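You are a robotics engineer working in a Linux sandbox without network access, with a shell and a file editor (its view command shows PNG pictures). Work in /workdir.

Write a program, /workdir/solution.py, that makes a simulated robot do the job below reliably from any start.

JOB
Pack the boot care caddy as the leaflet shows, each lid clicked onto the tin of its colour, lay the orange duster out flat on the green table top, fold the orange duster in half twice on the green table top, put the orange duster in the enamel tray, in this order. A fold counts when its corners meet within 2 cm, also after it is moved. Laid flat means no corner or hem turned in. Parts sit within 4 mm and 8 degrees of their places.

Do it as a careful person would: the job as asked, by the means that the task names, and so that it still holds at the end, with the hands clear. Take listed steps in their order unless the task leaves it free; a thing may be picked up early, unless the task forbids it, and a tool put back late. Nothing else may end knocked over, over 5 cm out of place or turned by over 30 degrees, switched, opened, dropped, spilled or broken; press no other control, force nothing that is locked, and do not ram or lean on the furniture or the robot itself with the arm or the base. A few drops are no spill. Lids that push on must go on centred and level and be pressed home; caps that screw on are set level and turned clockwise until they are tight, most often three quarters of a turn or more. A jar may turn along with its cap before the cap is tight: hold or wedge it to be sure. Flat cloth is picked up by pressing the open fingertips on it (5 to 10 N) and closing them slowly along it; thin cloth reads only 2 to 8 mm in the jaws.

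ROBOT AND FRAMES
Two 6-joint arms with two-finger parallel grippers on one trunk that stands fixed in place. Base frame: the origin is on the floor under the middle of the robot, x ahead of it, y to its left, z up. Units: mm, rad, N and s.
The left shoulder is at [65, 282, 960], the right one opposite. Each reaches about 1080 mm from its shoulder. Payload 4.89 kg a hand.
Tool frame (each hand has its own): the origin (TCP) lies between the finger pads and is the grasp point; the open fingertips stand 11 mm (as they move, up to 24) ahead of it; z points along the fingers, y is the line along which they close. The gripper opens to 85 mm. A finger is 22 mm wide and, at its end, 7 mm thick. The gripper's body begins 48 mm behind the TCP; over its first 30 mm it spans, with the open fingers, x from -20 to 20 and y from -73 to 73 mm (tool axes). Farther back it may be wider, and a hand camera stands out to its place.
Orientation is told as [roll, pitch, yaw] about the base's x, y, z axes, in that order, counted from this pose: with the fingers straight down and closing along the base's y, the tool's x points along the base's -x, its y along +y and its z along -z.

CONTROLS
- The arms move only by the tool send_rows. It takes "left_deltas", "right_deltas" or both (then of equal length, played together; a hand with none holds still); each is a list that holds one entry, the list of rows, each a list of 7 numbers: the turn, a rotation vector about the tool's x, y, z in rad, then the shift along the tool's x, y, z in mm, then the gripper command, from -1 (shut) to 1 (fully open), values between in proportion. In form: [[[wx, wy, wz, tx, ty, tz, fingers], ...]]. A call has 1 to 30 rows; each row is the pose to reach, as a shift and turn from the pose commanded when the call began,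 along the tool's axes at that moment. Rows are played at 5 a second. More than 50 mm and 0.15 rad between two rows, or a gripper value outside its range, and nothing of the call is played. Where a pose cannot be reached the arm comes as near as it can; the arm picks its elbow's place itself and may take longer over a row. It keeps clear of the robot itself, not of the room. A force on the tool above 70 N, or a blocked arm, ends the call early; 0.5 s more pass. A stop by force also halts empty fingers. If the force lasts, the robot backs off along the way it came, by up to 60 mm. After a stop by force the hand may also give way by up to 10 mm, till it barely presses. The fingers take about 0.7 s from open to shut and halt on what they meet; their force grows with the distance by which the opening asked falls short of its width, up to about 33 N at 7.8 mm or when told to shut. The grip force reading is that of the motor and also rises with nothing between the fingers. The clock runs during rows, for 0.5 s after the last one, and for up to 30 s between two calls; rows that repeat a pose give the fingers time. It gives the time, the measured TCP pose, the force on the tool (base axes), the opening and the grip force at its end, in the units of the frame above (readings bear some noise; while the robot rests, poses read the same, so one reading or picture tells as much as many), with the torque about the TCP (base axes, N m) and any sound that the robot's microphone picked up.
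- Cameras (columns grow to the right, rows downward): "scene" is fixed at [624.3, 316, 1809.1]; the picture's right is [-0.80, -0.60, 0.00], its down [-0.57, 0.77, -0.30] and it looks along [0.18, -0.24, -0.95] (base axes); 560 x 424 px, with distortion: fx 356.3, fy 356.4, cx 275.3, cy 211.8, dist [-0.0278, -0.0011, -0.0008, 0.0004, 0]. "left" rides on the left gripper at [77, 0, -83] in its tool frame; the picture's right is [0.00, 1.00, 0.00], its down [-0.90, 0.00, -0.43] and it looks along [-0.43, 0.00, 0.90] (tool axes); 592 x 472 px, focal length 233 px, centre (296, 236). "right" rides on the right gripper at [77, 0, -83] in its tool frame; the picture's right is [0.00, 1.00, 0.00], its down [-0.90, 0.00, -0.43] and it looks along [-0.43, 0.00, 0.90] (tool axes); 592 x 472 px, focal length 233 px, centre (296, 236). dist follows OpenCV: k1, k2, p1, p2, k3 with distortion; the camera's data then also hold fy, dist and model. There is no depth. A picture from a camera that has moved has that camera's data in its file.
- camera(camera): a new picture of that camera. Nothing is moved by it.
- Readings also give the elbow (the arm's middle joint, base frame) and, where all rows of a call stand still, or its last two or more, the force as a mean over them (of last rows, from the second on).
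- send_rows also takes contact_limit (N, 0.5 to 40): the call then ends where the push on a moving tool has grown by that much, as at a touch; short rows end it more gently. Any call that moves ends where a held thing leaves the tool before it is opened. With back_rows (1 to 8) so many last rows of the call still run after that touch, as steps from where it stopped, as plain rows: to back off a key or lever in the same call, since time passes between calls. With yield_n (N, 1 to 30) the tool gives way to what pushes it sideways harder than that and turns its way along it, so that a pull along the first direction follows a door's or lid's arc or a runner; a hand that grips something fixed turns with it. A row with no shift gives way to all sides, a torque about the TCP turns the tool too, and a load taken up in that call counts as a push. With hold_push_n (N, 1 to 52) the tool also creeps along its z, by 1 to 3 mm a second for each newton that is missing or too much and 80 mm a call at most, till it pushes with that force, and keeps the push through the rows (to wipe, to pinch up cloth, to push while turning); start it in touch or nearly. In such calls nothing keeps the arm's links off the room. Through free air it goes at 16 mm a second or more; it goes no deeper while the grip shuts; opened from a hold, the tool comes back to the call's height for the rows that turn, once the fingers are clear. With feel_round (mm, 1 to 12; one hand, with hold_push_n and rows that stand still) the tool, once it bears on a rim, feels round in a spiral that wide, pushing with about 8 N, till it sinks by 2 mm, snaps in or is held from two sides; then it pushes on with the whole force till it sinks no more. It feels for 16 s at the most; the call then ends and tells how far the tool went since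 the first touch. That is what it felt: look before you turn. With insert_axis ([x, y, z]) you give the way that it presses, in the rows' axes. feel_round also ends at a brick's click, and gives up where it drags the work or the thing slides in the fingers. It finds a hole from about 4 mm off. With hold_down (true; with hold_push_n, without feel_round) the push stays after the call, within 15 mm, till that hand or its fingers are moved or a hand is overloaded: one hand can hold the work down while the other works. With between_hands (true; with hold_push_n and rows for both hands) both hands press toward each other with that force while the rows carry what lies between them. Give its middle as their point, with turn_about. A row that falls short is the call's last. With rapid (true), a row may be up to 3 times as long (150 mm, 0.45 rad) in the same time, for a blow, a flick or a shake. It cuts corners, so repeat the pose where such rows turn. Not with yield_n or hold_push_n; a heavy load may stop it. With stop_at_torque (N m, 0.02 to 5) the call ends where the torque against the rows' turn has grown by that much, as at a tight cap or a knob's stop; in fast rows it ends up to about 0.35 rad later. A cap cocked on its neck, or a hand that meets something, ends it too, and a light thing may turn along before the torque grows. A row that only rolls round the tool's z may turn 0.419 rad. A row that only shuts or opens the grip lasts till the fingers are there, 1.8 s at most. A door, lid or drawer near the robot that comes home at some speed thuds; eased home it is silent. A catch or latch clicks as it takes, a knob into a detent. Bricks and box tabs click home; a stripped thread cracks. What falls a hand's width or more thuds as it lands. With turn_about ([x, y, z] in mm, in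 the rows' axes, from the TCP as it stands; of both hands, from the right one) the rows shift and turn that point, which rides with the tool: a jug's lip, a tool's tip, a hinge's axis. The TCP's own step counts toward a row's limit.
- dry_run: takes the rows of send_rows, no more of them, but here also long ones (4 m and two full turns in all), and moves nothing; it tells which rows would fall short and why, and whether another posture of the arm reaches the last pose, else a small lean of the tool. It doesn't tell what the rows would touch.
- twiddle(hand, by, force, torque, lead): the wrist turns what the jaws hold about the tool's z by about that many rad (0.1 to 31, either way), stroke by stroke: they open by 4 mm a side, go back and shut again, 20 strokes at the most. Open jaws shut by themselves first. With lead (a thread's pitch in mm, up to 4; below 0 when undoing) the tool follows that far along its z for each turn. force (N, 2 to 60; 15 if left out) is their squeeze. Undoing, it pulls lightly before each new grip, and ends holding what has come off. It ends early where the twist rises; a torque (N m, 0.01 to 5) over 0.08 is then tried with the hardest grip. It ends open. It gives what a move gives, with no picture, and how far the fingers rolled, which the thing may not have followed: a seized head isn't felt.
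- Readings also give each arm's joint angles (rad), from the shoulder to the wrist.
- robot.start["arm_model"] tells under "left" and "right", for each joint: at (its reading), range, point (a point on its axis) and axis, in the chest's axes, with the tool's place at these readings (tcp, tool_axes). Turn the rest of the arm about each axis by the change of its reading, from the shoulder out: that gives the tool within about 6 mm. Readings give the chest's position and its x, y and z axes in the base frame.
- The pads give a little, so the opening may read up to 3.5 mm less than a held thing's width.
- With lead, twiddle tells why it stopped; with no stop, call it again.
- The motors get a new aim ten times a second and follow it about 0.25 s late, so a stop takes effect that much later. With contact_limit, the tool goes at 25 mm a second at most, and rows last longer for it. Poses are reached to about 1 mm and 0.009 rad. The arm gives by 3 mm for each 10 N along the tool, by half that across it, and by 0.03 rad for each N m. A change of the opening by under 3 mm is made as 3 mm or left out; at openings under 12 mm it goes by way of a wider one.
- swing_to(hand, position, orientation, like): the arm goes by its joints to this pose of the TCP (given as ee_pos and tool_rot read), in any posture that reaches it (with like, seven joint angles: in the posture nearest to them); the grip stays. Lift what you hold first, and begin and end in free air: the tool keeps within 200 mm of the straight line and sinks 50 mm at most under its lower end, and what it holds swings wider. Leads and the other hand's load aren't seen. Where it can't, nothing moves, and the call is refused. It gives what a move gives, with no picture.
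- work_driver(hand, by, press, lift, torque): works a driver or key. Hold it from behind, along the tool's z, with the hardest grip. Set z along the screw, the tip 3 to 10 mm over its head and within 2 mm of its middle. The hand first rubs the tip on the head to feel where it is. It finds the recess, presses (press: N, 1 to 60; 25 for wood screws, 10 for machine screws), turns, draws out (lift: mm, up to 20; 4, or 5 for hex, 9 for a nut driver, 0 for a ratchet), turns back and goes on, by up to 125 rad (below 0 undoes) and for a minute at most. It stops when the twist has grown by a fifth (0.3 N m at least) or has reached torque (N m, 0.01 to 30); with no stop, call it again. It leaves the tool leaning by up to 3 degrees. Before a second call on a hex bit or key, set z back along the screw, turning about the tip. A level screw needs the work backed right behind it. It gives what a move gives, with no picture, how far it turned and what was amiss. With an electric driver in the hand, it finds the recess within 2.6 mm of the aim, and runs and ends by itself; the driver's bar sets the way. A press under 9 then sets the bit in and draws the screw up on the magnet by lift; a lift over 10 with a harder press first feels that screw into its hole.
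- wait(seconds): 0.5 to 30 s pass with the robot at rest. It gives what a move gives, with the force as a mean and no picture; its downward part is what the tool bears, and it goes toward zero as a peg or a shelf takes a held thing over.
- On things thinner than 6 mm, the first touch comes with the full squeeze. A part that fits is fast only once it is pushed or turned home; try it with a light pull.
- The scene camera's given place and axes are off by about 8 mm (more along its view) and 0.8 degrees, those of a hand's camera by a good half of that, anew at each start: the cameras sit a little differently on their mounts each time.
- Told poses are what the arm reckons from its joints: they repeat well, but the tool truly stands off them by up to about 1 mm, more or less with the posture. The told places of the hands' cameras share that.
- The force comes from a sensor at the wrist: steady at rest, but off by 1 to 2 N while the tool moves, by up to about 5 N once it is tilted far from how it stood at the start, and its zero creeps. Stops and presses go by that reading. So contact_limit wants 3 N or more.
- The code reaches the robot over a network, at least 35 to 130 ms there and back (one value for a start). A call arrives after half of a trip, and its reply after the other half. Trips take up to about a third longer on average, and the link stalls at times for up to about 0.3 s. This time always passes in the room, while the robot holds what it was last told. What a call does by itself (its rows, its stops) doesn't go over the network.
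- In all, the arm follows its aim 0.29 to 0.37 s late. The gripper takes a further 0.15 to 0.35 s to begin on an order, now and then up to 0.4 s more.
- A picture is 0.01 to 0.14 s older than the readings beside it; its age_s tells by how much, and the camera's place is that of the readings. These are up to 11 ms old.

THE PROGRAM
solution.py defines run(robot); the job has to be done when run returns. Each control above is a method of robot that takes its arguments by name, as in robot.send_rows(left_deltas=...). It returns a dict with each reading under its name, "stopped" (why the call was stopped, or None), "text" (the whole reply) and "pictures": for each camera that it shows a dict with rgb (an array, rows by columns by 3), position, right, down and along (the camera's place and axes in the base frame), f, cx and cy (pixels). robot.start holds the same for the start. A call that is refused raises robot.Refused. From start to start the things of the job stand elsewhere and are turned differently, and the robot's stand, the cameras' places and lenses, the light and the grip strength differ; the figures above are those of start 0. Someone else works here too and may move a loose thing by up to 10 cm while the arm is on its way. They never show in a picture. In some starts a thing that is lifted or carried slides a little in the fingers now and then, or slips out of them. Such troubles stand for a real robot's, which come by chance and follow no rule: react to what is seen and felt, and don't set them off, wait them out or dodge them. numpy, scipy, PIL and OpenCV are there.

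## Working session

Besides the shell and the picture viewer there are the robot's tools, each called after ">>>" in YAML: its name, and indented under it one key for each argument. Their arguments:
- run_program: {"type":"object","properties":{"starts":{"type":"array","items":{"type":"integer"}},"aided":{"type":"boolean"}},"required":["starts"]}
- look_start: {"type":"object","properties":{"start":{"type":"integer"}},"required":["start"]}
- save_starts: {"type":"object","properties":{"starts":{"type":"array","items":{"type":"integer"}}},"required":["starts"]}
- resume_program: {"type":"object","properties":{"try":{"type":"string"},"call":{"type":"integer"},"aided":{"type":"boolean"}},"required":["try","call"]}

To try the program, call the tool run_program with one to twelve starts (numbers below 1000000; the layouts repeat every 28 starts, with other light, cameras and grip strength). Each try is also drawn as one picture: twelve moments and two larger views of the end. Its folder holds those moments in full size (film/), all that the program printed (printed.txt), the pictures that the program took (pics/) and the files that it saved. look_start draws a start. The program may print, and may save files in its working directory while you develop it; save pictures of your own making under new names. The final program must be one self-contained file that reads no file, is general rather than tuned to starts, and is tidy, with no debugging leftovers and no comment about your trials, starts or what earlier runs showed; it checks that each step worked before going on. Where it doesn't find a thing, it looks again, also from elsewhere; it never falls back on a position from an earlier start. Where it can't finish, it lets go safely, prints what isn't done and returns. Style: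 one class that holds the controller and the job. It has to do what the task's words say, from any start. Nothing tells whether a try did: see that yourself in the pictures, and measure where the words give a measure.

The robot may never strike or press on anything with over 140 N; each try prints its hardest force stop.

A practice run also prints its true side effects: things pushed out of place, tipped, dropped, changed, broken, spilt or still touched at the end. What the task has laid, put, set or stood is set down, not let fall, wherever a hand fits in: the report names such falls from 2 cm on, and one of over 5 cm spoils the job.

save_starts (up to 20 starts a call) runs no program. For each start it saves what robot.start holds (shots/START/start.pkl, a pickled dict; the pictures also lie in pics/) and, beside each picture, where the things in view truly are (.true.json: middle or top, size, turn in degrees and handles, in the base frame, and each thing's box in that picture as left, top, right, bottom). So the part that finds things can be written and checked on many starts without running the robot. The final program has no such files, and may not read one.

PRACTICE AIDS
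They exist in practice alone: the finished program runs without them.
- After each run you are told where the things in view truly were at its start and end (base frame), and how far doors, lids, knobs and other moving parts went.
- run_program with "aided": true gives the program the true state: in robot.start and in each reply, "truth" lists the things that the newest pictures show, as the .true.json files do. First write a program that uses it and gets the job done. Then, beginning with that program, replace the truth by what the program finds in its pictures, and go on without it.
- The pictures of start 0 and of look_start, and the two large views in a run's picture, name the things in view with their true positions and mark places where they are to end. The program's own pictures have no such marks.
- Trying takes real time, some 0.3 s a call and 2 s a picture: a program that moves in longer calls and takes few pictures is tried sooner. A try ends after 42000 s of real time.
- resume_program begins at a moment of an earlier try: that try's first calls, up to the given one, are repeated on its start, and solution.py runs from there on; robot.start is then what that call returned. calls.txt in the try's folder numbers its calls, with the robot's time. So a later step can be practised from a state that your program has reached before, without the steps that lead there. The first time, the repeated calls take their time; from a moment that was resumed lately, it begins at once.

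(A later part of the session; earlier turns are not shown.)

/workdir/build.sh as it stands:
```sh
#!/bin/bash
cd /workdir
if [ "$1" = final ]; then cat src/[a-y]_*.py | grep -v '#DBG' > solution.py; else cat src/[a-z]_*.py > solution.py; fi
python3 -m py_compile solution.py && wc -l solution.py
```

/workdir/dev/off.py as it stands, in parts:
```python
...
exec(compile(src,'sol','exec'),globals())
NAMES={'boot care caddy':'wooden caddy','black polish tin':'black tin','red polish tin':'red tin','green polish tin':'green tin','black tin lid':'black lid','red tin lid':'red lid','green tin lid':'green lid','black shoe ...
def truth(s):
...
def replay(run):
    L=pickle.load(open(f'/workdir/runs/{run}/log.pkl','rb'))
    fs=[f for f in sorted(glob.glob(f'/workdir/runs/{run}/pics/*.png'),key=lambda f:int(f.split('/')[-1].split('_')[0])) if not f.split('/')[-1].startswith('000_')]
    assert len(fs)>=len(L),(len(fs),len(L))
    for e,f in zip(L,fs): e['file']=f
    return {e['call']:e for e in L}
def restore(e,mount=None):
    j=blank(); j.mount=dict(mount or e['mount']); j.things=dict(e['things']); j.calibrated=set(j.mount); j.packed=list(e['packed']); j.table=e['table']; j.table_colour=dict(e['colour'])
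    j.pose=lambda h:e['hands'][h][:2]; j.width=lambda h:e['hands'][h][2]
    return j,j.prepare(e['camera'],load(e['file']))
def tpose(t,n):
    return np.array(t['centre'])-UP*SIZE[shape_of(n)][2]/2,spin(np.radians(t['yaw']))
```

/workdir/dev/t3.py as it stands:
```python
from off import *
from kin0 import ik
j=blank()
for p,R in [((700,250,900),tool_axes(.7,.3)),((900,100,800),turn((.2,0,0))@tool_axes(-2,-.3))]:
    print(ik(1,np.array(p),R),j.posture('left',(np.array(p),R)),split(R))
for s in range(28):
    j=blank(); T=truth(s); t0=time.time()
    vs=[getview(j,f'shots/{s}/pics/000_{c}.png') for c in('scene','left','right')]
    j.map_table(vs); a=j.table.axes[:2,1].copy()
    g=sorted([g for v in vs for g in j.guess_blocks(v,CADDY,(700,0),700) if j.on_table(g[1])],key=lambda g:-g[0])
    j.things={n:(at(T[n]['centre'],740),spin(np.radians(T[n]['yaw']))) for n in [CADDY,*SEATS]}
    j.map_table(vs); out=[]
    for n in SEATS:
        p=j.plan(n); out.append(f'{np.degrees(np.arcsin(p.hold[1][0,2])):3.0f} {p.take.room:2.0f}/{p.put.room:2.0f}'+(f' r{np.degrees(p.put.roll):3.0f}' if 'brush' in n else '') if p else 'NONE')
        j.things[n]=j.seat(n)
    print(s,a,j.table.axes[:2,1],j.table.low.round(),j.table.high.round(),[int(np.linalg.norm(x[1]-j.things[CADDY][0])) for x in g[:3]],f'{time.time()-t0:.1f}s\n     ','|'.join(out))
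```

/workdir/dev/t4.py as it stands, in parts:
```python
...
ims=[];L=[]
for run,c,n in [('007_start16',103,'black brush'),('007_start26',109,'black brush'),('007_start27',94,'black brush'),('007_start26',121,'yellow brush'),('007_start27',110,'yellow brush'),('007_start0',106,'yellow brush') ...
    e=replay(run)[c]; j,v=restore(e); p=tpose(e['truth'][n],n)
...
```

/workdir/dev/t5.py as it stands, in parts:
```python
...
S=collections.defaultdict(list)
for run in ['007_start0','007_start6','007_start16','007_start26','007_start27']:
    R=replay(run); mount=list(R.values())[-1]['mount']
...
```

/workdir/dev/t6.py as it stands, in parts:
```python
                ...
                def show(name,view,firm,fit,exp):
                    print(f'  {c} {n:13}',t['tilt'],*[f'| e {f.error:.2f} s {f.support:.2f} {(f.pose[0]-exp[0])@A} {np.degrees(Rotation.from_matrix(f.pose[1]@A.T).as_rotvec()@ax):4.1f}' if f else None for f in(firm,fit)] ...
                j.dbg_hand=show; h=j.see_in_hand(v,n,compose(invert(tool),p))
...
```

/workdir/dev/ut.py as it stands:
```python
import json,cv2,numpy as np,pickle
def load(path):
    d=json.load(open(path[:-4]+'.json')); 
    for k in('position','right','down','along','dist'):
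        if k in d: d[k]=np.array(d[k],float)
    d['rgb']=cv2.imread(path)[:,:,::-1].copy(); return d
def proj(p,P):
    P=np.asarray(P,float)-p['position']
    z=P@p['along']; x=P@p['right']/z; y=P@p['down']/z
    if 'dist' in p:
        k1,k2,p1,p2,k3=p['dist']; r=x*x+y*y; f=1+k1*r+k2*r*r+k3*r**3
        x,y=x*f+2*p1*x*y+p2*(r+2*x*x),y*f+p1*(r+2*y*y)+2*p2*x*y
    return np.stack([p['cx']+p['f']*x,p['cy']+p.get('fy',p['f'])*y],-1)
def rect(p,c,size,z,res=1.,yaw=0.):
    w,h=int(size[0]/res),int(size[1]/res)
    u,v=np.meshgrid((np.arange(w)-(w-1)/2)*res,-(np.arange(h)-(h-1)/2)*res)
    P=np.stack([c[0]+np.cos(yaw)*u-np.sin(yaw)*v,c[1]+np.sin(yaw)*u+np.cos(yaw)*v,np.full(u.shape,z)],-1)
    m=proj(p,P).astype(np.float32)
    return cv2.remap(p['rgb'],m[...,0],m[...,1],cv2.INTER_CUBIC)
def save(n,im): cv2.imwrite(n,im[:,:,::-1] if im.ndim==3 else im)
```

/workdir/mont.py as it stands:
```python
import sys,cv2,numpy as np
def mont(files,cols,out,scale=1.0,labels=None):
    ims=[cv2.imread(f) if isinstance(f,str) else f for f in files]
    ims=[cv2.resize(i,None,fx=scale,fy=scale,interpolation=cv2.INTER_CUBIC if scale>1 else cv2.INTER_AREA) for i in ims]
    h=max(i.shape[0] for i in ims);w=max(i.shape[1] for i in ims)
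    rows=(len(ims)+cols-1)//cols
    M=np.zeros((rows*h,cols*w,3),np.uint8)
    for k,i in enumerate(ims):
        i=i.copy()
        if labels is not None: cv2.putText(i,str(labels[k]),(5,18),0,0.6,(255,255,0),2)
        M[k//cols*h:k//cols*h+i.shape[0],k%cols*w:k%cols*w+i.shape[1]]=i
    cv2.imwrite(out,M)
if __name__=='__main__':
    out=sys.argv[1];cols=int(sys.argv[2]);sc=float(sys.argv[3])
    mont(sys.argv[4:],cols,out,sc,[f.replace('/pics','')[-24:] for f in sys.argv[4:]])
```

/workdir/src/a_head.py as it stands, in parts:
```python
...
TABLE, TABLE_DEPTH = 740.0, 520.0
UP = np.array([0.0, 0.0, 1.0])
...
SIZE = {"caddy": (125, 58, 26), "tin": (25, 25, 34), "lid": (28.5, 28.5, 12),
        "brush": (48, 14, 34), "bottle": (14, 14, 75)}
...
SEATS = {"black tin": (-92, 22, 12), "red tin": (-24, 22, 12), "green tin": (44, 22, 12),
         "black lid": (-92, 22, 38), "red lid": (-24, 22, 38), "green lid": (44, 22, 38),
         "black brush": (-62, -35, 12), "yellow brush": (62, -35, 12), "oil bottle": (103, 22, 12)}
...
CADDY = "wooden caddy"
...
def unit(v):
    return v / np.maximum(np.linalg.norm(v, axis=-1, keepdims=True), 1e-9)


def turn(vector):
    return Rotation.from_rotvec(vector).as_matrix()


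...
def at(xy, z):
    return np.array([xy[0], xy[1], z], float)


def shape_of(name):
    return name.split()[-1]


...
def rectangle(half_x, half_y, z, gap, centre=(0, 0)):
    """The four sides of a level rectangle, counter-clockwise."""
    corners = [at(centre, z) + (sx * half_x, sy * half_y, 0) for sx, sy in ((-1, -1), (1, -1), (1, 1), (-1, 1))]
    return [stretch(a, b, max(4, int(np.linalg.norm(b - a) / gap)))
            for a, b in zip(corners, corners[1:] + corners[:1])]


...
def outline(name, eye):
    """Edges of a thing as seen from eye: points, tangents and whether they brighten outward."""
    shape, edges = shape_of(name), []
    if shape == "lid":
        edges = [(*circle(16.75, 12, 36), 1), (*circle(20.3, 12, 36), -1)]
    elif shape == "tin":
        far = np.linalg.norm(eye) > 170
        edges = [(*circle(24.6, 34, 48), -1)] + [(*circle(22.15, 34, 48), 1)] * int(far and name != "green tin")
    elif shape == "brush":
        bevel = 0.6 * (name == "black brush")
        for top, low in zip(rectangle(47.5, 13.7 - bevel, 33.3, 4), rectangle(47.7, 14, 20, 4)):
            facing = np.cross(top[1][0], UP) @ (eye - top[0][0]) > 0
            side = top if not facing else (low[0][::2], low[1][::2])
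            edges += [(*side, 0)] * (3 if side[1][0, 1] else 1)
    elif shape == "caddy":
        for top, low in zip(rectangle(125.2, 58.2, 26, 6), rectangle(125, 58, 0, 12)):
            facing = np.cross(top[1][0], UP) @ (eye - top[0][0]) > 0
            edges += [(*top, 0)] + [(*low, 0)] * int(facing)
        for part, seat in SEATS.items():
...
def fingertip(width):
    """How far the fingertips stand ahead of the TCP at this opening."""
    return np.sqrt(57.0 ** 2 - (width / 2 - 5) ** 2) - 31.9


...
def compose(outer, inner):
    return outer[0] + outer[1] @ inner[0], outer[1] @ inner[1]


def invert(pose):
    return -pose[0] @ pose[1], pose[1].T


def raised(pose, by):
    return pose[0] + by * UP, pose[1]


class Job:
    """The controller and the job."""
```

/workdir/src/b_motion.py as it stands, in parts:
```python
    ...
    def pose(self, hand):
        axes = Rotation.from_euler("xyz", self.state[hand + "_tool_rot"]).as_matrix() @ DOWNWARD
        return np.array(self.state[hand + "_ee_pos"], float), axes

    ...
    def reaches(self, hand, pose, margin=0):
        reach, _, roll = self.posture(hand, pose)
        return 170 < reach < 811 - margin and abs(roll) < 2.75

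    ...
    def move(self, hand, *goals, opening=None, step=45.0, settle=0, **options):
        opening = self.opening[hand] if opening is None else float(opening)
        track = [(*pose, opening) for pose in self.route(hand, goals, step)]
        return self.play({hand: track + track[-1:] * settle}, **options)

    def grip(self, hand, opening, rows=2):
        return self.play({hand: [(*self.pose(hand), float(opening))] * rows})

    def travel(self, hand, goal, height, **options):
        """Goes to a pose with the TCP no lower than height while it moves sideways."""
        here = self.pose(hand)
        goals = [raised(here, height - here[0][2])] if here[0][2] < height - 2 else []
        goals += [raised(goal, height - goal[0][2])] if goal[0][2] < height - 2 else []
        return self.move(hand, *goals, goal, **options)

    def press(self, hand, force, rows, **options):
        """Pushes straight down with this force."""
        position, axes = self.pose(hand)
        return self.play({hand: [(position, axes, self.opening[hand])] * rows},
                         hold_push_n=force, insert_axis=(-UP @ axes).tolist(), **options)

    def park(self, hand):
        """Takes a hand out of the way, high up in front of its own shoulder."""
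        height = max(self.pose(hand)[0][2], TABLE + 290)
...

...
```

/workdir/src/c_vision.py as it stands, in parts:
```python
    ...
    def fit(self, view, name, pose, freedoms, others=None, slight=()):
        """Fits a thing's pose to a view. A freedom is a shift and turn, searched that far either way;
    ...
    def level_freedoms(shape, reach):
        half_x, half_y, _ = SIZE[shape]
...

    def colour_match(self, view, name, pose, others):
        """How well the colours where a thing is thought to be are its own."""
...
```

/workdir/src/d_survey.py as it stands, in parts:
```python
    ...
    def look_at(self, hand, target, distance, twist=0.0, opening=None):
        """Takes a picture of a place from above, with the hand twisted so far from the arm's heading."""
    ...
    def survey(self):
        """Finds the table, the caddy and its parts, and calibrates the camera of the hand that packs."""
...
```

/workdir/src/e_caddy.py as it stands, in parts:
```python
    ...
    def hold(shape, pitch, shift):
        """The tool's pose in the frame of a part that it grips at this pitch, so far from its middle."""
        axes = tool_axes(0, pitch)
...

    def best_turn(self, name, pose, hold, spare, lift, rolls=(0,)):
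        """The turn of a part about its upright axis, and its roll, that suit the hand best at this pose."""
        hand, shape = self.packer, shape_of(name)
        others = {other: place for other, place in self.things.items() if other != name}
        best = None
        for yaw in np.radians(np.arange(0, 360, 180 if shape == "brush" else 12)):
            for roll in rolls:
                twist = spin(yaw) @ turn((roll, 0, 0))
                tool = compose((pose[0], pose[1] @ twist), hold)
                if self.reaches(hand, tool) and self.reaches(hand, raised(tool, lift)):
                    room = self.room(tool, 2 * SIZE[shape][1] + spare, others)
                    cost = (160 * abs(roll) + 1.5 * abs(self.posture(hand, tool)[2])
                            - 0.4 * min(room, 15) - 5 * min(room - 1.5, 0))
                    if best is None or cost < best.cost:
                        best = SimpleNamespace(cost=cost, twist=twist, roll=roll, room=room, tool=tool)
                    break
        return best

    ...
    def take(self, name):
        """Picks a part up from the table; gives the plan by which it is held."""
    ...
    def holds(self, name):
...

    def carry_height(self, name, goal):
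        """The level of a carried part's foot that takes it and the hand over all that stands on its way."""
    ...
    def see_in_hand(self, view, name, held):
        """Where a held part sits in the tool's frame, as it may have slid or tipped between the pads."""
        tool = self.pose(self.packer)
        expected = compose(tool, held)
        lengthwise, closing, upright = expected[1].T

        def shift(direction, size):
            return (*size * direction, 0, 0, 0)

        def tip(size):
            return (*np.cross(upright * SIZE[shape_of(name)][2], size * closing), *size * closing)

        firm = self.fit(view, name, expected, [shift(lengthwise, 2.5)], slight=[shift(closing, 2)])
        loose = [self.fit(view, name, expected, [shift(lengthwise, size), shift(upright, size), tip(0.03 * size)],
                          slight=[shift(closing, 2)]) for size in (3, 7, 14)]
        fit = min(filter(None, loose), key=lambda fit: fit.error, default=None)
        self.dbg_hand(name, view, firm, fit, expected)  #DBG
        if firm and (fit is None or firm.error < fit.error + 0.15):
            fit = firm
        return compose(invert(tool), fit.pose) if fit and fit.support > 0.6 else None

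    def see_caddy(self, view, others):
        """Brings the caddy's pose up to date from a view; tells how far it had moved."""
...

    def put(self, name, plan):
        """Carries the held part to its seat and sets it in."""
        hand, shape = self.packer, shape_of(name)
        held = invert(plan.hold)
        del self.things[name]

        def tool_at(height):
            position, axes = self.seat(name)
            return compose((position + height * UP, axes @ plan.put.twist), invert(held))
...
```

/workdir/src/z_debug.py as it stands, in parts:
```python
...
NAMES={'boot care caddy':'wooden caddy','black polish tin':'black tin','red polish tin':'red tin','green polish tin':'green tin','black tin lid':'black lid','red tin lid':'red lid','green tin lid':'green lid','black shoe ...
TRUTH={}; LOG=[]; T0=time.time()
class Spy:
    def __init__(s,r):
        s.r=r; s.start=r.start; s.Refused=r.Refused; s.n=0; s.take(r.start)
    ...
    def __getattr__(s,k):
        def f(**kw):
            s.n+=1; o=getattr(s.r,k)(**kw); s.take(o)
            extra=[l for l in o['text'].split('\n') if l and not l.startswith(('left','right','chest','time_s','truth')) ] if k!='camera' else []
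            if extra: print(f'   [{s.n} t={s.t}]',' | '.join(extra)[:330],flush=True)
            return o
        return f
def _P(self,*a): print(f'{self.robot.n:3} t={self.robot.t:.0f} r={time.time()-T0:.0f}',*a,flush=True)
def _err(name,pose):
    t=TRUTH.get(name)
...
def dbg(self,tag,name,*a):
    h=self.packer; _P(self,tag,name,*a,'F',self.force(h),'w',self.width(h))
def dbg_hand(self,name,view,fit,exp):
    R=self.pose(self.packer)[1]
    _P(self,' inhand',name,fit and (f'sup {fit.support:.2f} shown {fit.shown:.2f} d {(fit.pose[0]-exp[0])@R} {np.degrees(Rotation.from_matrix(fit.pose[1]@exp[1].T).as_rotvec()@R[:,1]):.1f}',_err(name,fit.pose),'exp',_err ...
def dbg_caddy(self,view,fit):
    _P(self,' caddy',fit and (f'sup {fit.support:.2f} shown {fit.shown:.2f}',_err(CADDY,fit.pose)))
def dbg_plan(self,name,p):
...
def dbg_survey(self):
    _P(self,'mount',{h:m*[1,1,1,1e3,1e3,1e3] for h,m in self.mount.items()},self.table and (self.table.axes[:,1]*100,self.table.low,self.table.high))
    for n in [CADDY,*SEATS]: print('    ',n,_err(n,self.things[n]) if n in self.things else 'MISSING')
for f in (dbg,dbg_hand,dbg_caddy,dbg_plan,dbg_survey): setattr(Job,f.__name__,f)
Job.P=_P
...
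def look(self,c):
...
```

```bash
cd /workdir; cat > dev/t7.py <<'E'
from off import *
import off
runs=['007_start0','007_start6','007_start26','007_start27','007_start16']
data=[]
for run in runs:
    R=replay(run)
    for c,e in R.items():
        if e['camera']!='left' or 'left' not in e['mount']: continue
        for n in ('black brush','yellow brush'):
            t=e['truth'].get(n)
            if not(t and t['call']==c and n not in e['packed']): continue
            tool=e['hands']['left'][:2]
            if t['centre'][2]>800:
                ax=tool[1][:,1]; up=unit(UP-ax*(UP@ax)); A=np.array([np.cross(ax,up),ax,up]).T
                data.append(('hand',n,run,c,*restore(e),(np.array(t['centre'])-up*17,A)))
            elif np.linalg.norm(np.array(t['centre'][:2])-tool[0][:2])<50:
                data.append(('table',n,run,c,*restore(e),tpose(t,n)))
old=off.outline
def variant(hx,hy,z,neartop,nearlow,lowx,wt):
    def outline(name,eye):
        if shape_of(name)!='brush': return old(name,eye)
        edges=[]
        for top,low in zip(rectangle(hx,hy,z,4),rectangle(lowx,14,20,4)):
            facing=np.cross(top[1][0],UP)@(eye-top[0][0])>0
            end=bool(top[1][0,1])
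            if not facing or neartop: edges+=[(*top,0)]*(wt if end else 1)
            if facing and nearlow: edges+=[(low[0][::2],low[1][::2],0)]*(wt if end else 1)
        p,t=(np.concatenate([e[k] for e in edges]) for k in(0,1))
        return p,t,np.zeros(len(p))
    return outline
for par in [(47.5,13.7,33.3,0,1,47.7,3),(47,13.3,33.5,1,0,47.7,3),(47,13.3,33.5,1,1,47.7,3),(46.5,13.1,34,1,1,48,3),(46.5,13.1,34,1,0,48,3)]:
    off.outline=variant(*par); print(par)
    for kind,n,run,c,j,v,p in sorted(data,key=lambda d:(d[1],d[0])):
        if n!=sys.argv[1]+' brush': continue
        A=p[1]
        if kind=='table':
            f=j.fit(v,n,p,j.level_freedoms('brush',10)); print('  T',run,c,f'e {f.error:.2f} s {f.support:.2f}',(f.pose[0]-p[0])@A)
        else:
            def show(name,view,firm,fit,exp):
                print('  H',run,c,*[f'| e {f.error:.2f} s {f.support:.2f} {(f.pose[0]-exp[0])@A} {np.degrees(Rotation.from_matrix(f.pose[1]@A.T).as_rotvec()@A[:,1]):4.1f}' if f else None for f in(firm,fit)])
            j.dbg_hand=show; j.see_in_hand(v,n,compose(invert(j.pose('left')),p))
E
python3 dev/t7.py black
```

```text
(47.5, 13.7, 33.3, 0, 1, 47.7, 3)
  H 007_start0 94 | e 0.57 s 0.87 [-0.85  0.07  0.  ]  0.0 | e 0.28 s 0.98 [-1.36  0.08  0.23]  1.2
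  H 007_start6 94 | e 0.59 s 0.64 [ 1.64  0.71 -0.  ]  0.0 | e 0.39 s 0.93 [ 2.9  -0.12 -4.65] -3.4
  H 007_start6 96 | e 0.59 s 0.82 [-1.8  -0.06 -0.  ]  0.0 | e 0.37 s 0.93 [ 1.66  0.49 -4.68] -1.4
  H 007_start6 98 | e 0.80 s 0.73 [-1.62 -0.51 -0.  ]  0.0 | e 0.39 s 0.94 [ 2.63  0.07 -5.36] -2.8
  H 007_start26 109 | e 0.58 s 0.93 [-0.92 -0.09  0.  ] -0.0 | e 0.25 s 0.96 [ 1.66  0.47 -2.79] -3.5
  H 007_start27 94 | e 0.47 s 0.80 [-1.51  0.38  0.  ] -0.0 | e 0.20 s 0.96 [ 7.07 -0.38 -5.65]  2.8
  H 007_start16 103 | e 0.69 s 0.67 [-2.99 -0.16 -0.  ] -0.0 | e 0.29 s 0.97 [ 3.75  0.18 -4.09]  1.7
  T 007_start0 89 e 0.38 s 0.94 [ 0.36 -0.75  0.  ]
  T 007_start6 89 e 0.45 s 0.91 [-0.18 -0.73  0.  ]
  T 007_start26 95 e 0.68 s 0.77 [ 1.45 -0.25  0.  ]
  T 007_start26 104 e 0.43 s 0.80 [2.96 0.29 0.  ]
  T 007_start27 89 e 0.45 s 0.82 [-1.77 -1.17  0.  ]
  T 007_start16 98 e 0.44 s 0.89 [2.11 0.17 0.  ]
(47, 13.3, 33.5, 1, 0, 47.7, 3)
  H 007_start0 94 | e 0.45 s 0.96 [-1.64 -0.58 -0.  ]  0.0 | e 0.25 s 0.98 [-3.04  0.15  2.3 ]  2.5
  H 007_start6 94 | e 0.81 s 0.63 [ 1.1   0.34 -0.  ]  0.0 | e 0.32 s 0.99 [ 1.67 -0.06 -2.5 ] -1.4
  H 007_start6 96 | e 0.76 s 0.60 [-2.38  0.78 -0.  ]  0.0 | e 0.30 s 0.97 [ 0.51  0.53 -2.51]  0.6
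  H 007_start6 98 | e 0.76 s 0.56 [ 1.46 -0.08  0.  ]  0.0 | e 0.34 s 1.00 [ 1.33  0.17 -3.1 ] -0.4
  H 007_start26 109 | e 0.58 s 0.70 [-0.23  0.74 -0.  ] -0.0 | e 0.30 s 0.96 [-2.42  0.34  0.11] -4.2
  H 007_start27 94 | e 0.77 s 0.63 [0.01 0.01 0.  ] -0.0 | e 0.14 s 1.00 [ 2.15 -0.33 -2.65]  0.4
  H 007_start16 103 | e 0.45 s 0.94 [-2.26  0.08  0.  ] -0.0 | e 0.26 s 0.96 [-2.74  0.5  -1.29] -3.8
  T 007_start0 89 e 0.32 s 0.99 [ 0.58 -0.75  0.  ]
  T 007_start6 89 e 0.39 s 0.97 [ 0.21 -0.71  0.  ]
  T 007_start26 95 e 0.44 s 0.91 [1.44 0.17 0.  ]
  T 007_start26 104 e 0.46 s 0.96 [2.19 0.41 0.  ]
  T 007_start27 89 e 0.39 s 0.98 [-0.82 -0.76  0.  ]
  T 007_start16 98 e 0.31 s 0.98 [2.04 0.1  0.  ]
(47, 13.3, 33.5, 1, 1, 47.7, 3)
  H 007_start0 94 | e 0.78 s 0.74 [-0.2 -0.6 -0. ]  0.0 | e 0.34 s 0.94 [-2.6   0.11  1.85]  2.3
  H 007_start6 94 | e 0.81 s 0.63 [ 1.1   0.34 -0.  ]  0.0 | e 0.32 s 0.99 [ 1.67 -0.06 -2.5 ] -1.4
  H 007_start6 96 | e 0.76 s 0.60 [-2.38  0.78 -0.  ]  0.0 | e 0.30 s 0.97 [ 0.51  0.53 -2.51]  0.6
  H 007_start6 98 | e 0.76 s 0.56 [ 1.46 -0.08  0.  ]  0.0 | e 0.34 s 1.00 [ 1.33  0.17 -3.1 ] -0.4
  H 007_start26 109 | e 0.90 s 0.60 [-1.15  0.71 -0.  ] -0.0 | e 0.28 s 0.98 [ 0.64  0.53 -1.49] -2.4
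  H 007_start27 94 | e 0.83 s 0.70 [-0.14  0.01  0.  ] -0.0 | e 0.23 s 0.96 [-2.03  0.28  1.31]  1.9
  H 007_start16 103 | e 0.61 s 0.82 [-2.19  0.08 -0.  ] -0.0 | e 0.30 s 0.95 [ 0.47  0.4  -2.92] -1.8
  T 007_start0 89 e 0.35 s 0.99 [ 0.42 -0.75  0.  ]
  T 007_start6 89 e 0.39 s 0.97 [ 0.21 -0.71  0.  ]
  T 007_start26 95 e 0.48 s 0.92 [-1.09 -1.42  0.  ]
  T 007_start26 104 e 0.56 s 0.85 [2.15 0.41 0.  ]
  T 007_start27 89 e 0.49 s 0.89 [-0.75 -0.75  0.  ]
  T 007_start16 98 e 0.38 s 0.95 [1.98 0.1  0.  ]
(46.5, 13.1, 34, 1, 1, 48, 3)
  H 007_start0 94 | e 0.55 s 0.90 [-0.81 -0.67  0.  ]  0.0 | e 0.37 s 0.93 [-2.98  0.12  2.37]  3.2
  H 007_start6 94 | e 0.62 s 0.92 [0.5  0.03 0.  ]  0.0 | e 0.30 s 1.00 [ 1.08 -0.03 -1.48] -0.9
  H 007_start6 96 | e 0.59 s 0.68 [ 0.65  0.61 -0.  ]  0.0 | e 0.28 s 0.98 [-0.04  0.56 -1.46]  1.1
  H 007_start6 98 | e 0.63 s 0.68 [1.01 0.28 0.  ]  0.0 | e 0.32 s 1.00 [ 0.79  0.2  -2.06]  0.0
  H 007_start26 109 | e 0.56 s 0.74 [-0.69  0.54  0.  ] -0.0 | e 0.40 s 0.87 [-2.98  0.71  1.79] -0.2
  H 007_start27 94 | e 0.50 s 0.92 [-0.66 -0.27  0.  ] -0.0 | e 0.21 s 0.99 [ 0.05 -0.32 -1.3 ] -0.3
  H 007_start16 103 | e 0.47 s 0.86 [-2.87  0.38  0.  ] -0.0 | e 0.34 s 0.98 [-2.57  0.23  0.7 ]  2.2
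  T 007_start0 89 e 0.56 s 0.86 [ 0.9  -0.61  0.  ]
  T 007_start6 89 e 0.55 s 0.89 [ 0.55 -0.59  0.  ]
  T 007_start26 95 e 0.69 s 0.77 [-0.36 -0.29  0.  ]
  T 007_start26 104 e 0.45 s 0.86 [2.56 0.57 0.  ]
  T 007_start27 89 e 0.37 s 0.88 [-1.18 -0.67  0.  ]
  T 007_start16 98 e 0.63 s 0.82 [ 2.42 -0.16  0.  ]
(46.5, 13.1, 34, 1, 0, 48, 3)
  H 007_start0 94 | e 0.44 s 0.96 [-0.82 -0.67 -0.  ]  0.0 | e 0.27 s 0.98 [-4.15  0.17  3.08]  2.7
  H 007_start6 94 | e 0.62 s 0.92 [0.5  0.03 0.  ]  0.0 | e 0.30 s 1.00 [ 1.08 -0.03 -1.48] -0.9
  H 007_start6 96 | e 0.59 s 0.68 [ 0.65  0.61 -0.  ]  0.0 | e 0.28 s 0.98 [-0.04  0.56 -1.46]  1.1
  H 007_start6 98 | e 0.63 s 0.68 [1.01 0.28 0.  ]  0.0 | e 0.32 s 1.00 [ 0.79  0.2  -2.06]  0.0
  H 007_start26 109 | e 0.59 s 0.80 [-0.26  0.55 -0.  ] -0.0 | e 0.30 s 0.96 [-3.49  0.29  0.9 ] -3.9
  H 007_start27 94 | e 0.51 s 0.94 [-0.7  -0.27  0.  ] -0.0 | e 0.14 s 1.00 [ 0.97 -0.31 -1.75]  0.6
  H 007_start16 103 | e 0.34 s 0.97 [-2.83  0.38 -0.  ] -0.0 | e 0.22 s 0.99 [-1.2   0.42 -1.59] -1.2
  T 007_start0 89 e 0.44 s 0.97 [ 0.93 -0.66  0.  ]
  T 007_start6 89 e 0.55 s 0.89 [ 0.55 -0.59  0.  ]
  T 007_start26 95 e 0.44 s 0.92 [ 1.85 -1.62  0.  ]
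  T 007_start26 104 e 0.40 s 0.93 [2.55 0.54 0.  ]
  T 007_start27 89 e 0.20 s 0.98 [-1.22 -0.67  0.  ]
  T 007_start16 98 e 0.49 s 0.92 [ 2.52 -0.14  0.  ]
```

```bash
cd /workdir; python3 - <<'E'
p='src/a_head.py'; s=open(p).read()
s=s.replace("""    elif shape == "brush":
        bevel = 0.6 * (name == "black brush")
        for top, low in zip(rectangle(47.5, 13.7 - bevel, 33.3, 4), rectangle(47.7, 14, 20, 4)):""",
"""    elif name == "black brush":
        edges = [(*side, 0) for side in rectangle(46.7, 13.2, 33.8, 4) for _ in range(3 if side[1][0, 1] else 1)]
    elif shape == "brush":
        for top, low in zip(rectangle(47.5, 13.7, 33.3, 4), rectangle(47.7, 14, 20, 4)):""")
open(p,'w').write(s)
p='src/e_caddy.py'; s=open(p).read()
s=s.replace("if self.reaches(hand, tool) and self.reaches(hand, raised(tool, lift)):","if self.reaches(hand, tool, 3) and self.reaches(hand, raised(tool, lift), 3):")
s=s.replace("""        if firm and (fit is None or firm.error < fit.error + 0.15):""","""        if firm and (fit is None or firm.error < fit.error + (0.35 if name == "black brush" else 0.15)):""")
s=s[:s.index("    def put(self")]+'''    def over_seat(self, name, plan, held, height):
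        """The tool pose that has a held part's foot so high over its seat, as upright as the arm can make it."""
        position, axes = self.seat(name)
        planned = axes @ plan.put.twist @ plan.hold[1]
        tipped = Rotation.from_matrix(axes @ plan.put.twist @ held[1].T @ planned.T).as_rotvec()
        for share in (1, 0.75, 0.5, 0.25, 0) if np.linalg.norm(tipped) > 0.05 else (0,):
            tool = turn(share * tipped) @ planned
            pose = position - tool @ held[0], tool
            if self.reaches(self.packer, raised(pose, 20)):
                break
        return raised(pose, height)

    def sight_seat(self, name, plan, held):
        """Hovers over a part's seat until the caddy is seen to stand still; gives how the part is held."""
        hand = self.packer
        for attempt in range(5):
            seat = self.seat(name)[0]
            over = self.over_seat(name, plan, held, TABLE + 62 - seat[2])
            level = self.carry_height(name, seat) + plan.hold[0][2]
            self.travel(hand, over, level, settle=2)
            for rise in (0, 70, 160):
                if rise:
                    self.move(hand, raised(over, rise), settle=2)
                if not self.holds(name):
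                    return None
                view = self.look(hand)
                held = held if rise else self.see_in_hand(view, name, held) or held
                others = {other: pose for other, pose in self.things.items() if other != CADDY}
                moved = self.see_caddy(view, {**others, name: compose(self.pose(hand), held)})
                if moved is not None:
                    break
            if moved is None or moved < 12:
                break
        return held

    def put(self, name, plan):
        """Carries the held part to its seat, sets it in and lets go."""
        hand, shape = self.packer, shape_of(name)
        held, depth = invert(plan.hold), 8 if shape == "lid" else 14
        del self.things[name]
        for _ in range(4):
            held = self.sight_seat(name, plan, held)
            if held is None:
                return False
            home = self.over_seat(name, plan, held, 0)
            for _ in range(2):
                self.move(hand, raised(home, depth + 4 + 14 * abs(plan.put.roll)), settle=1)
            self.move(hand, raised(home, -3), contact_limit=6)
            self.dbg('touch', name, self.pose(hand)[0] - home[0])  #DBG
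            if self.pose(hand)[0][2] - home[0][2] > depth / 2 and self.holds(name):
                self.press(hand, 12, 5, feel_round=5)
                self.dbg('felt', name, self.pose(hand)[0] - home[0])  #DBG
                self.move(hand, raised(self.pose(hand), home[0][2] - 3 - self.pose(hand)[0][2]), contact_limit=6)
                self.dbg('touch', name, self.pose(hand)[0] - home[0])  #DBG
            if self.pose(hand)[0][2] - home[0][2] < depth / 2:
                break
        else:
            return False
        self.grip(hand, 2 * SIZE[shape][1] + np.clip(3 + plan.put.room, 5, 10))
        self.move(hand, raised(self.pose(hand), 30 if shape == "lid" else 60))
        return True

    def click(self, name):
        """Presses a lid home on its tin with the shut fingertips."""
        hand, axes = self.packer, self.pose(self.packer)[1]
        lowest = fingertip(0) * axes[:, 2] - 9 * np.clip(10 * axes[2, 0], -1, 1) * axes[:, 0]
        top = self.seat(name)[0] + SIZE["lid"][2] * UP - lowest, axes
        self.move(hand, raised(top, 25), opening=0, settle=3)
        self.move(hand, raised(top, -3), contact_limit=5)
        self.dbg('on lid', name, self.pose(hand)[0] - top[0])  #DBG
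        for _ in range(2):
            if not self.snapped():
                self.press(hand, 52, 8)
                self.dbg('pressed', name, self.pose(hand)[0] - top[0])  #DBG
        self.move(hand, raised(top, 50))
        return self.snapped()

    def snapped(self):
        return any("snap" in sound or "click" in sound for sound in self.heard)

    def sits(self, name):
        """Looks whether a part stands in its seat."""
        seat = self.seat(name)
        view = self.look_at(self.packer, seat[0] + 20 * UP, 190, opening=85)
        others = {other: pose for other, pose in self.things.items() if other != CADDY}
        self.see_caddy(view, {**others, name: seat})
        seat = self.seat(name)
        fit = self.fit(view, name, seat, self.level_freedoms(shape_of(name), 2), others)
        self.dbg_sits(name, view, fit, others)  #DBG
        return True

    def pack(self):
        for name in SEATS:
            for _ in range(3):
                plan = self.take(name)
                self.dbg_plan(name, plan)  #DBG
                self.heard.clear()
                if plan and self.put(name, plan) and (shape_of(name) != "lid" or self.click(name)) and self.sits(name):
                    self.packed.append(name)
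                    self.things[name] = self.seat(name)
                    break
            else:
                return False
        return True

'''
open(p,'w').write(s)
p='src/z_debug.py'; s=open(p).read()
a=s.index("def dbg_hand"); b=s.index("def dbg_caddy")
s=s[:a]+'''def dbg_hand(self,name,view,firm,fit,exp):
    R=self.pose(self.packer)[1]
    _P(self,' inhand',name,*[f and f'e {f.error:.2f} s {f.support:.2f} d {(f.pose[0]-exp[0])@R} {np.degrees(Rotation.from_matrix(f.pose[1]@exp[1].T).as_rotvec()@R[:,1]):.1f} |' for f in(firm,fit)],'exp',_err(name,exp))
def dbg_sits(self,name,view,f,others):
    s=self.seat(name)
    _P(self,' SITS',name,f and f'e {f.error:.2f} s {f.support:.2f} shown {f.shown:.2f} col {self.colour_match(view,name,f.pose,others):.2f} d {f.pose[0]-s[0]}',_err(name,s))
'''+s[b:]
s=s.replace("for f in (dbg,","for f in (dbg_sits,dbg,")
s=s.replace("TRUTH={}; LOG=[]; T0=time.time()","TRUTH={}; LOG=[]; T0=time.time()\ndef dprint(*a,**k):\n    with open('dbg.txt','a') as f: print(*a,file=f)")
s=s.replace("if extra: print(","if extra: dprint(").replace("def _P(self,*a): print(","def _P(self,*a): dprint(").replace("for n in [CADDY,*SEATS]: print(","for n in [CADDY,*SEATS]: dprint(")
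open(p,'w').write(s)
E
./build.sh; python3 dev/t3.py 2>&1 | tail -32 | cut -c1-220
```

```text
1019 solution.py
12 [ 1. -0.] [ 1. -0.] [-450.  585.] [ 890. 1105.] [5, 22, 19] 1.3s
        0 42/ 5|  0 24/ 5|  0 42/ 5|  0 26/ 5|  0 45/ 6|  0 131/ 6|  0 36/ 2 r -7| 10 76/ 2 r -9|  0 393/13
13 [ 1. -0.] [ 1. -0.] [-500.  585.] [ 890. 1105.] [15, 604, 629] 1.3s
        0 18/ 5|  0 40/ 5|  0 52/ 5|  0 36/ 6|  0 402/ 6|  0 25/ 6|  5 33/ 4 r -3| 25 49/ 1 r -3|  0 293/13
14 [ 1. -0.] [ 1. -0.] [-445.  580.] [ 890. 1100.] [34, 501, 31] 1.1s
       10 31/ 5|  0 15/ 5|  0 56/ 5| 10 47/ 6|  0 90/ 6|  0 32/ 6| 25 25/ 5 r  0|  0 109/ 5 r  0|  0 60/13
15 [1.   0.01] [1.   0.01] [-448.  596.] [ 896. 1116.] [9, 13, 39] 1.0s
        0 39/ 5|  0 30/ 5|  0 54/ 5|  0 60/ 5|  0 75/ 6|  0 444/ 6|  0 29/ 5 r  0|  0 13/ 4 r  0|  5 418/13
16 [0. 1.] [0. 1.] [255.  90.] [1350.  610.] [10, 5, 658] 1.0s
       -5 16/ 5|  0 65/ 5|  0 15/ 5|  0 69/ 6|  0 78/ 6|  0 41/ 6|  0 244/ 5 r  0|  0 96/ 4 r  0|-10 156/13
17 [ 1. -0.] [ 1. -0.] [-340.  585.] [ 890. 1105.] [20, 672, 662] 1.0s
        0 34/ 5|  0 59/ 5|  5 35/ 5|  0 30/ 5|  5 19/ 6|  5 113/ 6|  0 391/ 5 r  0|  0 32/ 4 r  0| 20 59/13
18 [ 1. -0.] [ 1. -0.] [-445.  590.] [ 890. 1110.] [15, 700, 10] 1.2s
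        0 61/ 5|  0 36/ 5|  0 38/ 5|  0 24/ 6|  0 33/ 6|  0 113/ 6| 15 17/ 5 r  0| 30 41/ 2 r -2|  5 325/13
19 [ 1. -0.] [ 1. -0.] [-495.  585.] [ 890. 1105.] [18, 703, 42] 1.0s
        5 29/ 5|  5 23/ 5| 10 44/ 5|  5 14/ 5|  5 39/ 6| 10 435/ 6|  0 68/ 5 r  0|  0 71/ 4 r  0| 15 406/ 7
20 [1.   0.01] [1.   0.01] [-439.  588.] [ 896. 1108.] [26, 707, 666] 1.3s
        0 20/ 5|  0 51/ 5|  0 36/ 5|  0 15/ 5|  0 385/ 6|  0 73/ 6|-10 57/ 2 r -9| 10 110/ 2 r -9|  0 35/13
21 [ 1. -0.] [ 1. -0.] [-470.  580.] [ 890. 1100.] [13, 31, 38] 1.2s
        0 27/ 5|  0 53/ 5|  0 46/ 5|  0 67/ 6|  0 39/ 6|  0 58/ 6| 10 394/ 3 r -6| 25  3/ 1 r -9|  5 193/13
22 [ 1. -0.] [ 1. -0.] [-455.  580.] [ 890. 1100.] [16, 29, 612] 1.3s
        0 15/ 5|  0 33/ 5|  0 30/ 5|  0 34/ 6|  0 104/ 6|  0 40/ 6|  0 26/ 4 r -4| 20 52/ 2 r -4|  5 31/13
23 [ 1. -0.] [ 1. -0.] [-450.  590.] [ 855. 1110.] [5, 39, 547] 1.0s
        0 25/ 5|  5 26/ 5| 10 36/ 5|  0 24/ 5|  5 67/ 6| 10 54/ 6|  0 109/ 5 r  0|  0 64/ 4 r  0| 15 271/ 7
24 [ 1. -0.] [ 1. -0.] [-470.  595.] [ 890. 1115.] [22, 9, 677] 1.3s
       10 31/ 5|  5 33/ 5|  0 64/ 5| 10 30/ 6|  5 19/ 6|  0 427/ 6| 30 60/ 3 r  4|-20 36/ 5 r  0|  0 85/13
25 [ 1. -0.] [ 1. -0.] [-440.  580.] [ 890. 1100.] [19, 34, 558] 1.3s
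        0 26/ 5|  0 36/ 5|  0 18/ 5|  0 31/ 5|  0 406/ 6|  0 113/ 6|-10 30/ 4 r -3|  0 51/ 2 r -3|  0 310/13
26 [0. 1.] [0. 1.] [205. 140.] [1565.  660.] [9, 5, 538] 1.1s
      -20 34/ 5|  0 16/ 5|-20 27/ 5|  0 40/ 6| -5 35/ 6|  0 65/ 6|  0 103/ 5 r  0|  0  2/ 4 r  0|  0 54/13
27 [ 1. -0.] [ 1. -0.] [-390.  585.] [ 890. 1105.] [8, 593, 658] 1.1s
        0 17/ 5|  0 32/ 5|  0 38/ 5|  0 48/ 5|  0 30/ 6|  0 120/ 6|  0 55/ 5 r  0|  0  8/ 4 r  0| 20 25/13
```

```bash
cd /workdir; cat > src/y_run.py <<'E'
    def run(self):
        ok = self.survey()
        self.dbg_survey()  #DBG
        print('packed', ok and self.pack())
        self.look_at(self.packer, self.things[CADDY][0], 260, opening=85)
        self.look_at(self.packer, at((720, 100), TABLE), 380, opening=85)
        self.park(self.packer)
        self.look('scene')
        d = np.array(TRUTH['orange duster']['centre'])
        hand = 'right' if d[1] < 0 else 'left'
        self.look_at(hand, d - (80, 0, 0), 330, opening=85)
        self.park(hand)


def run(robot):
    Job(robot).run()
E
./build.sh
```

```text
1026 solution.py
```

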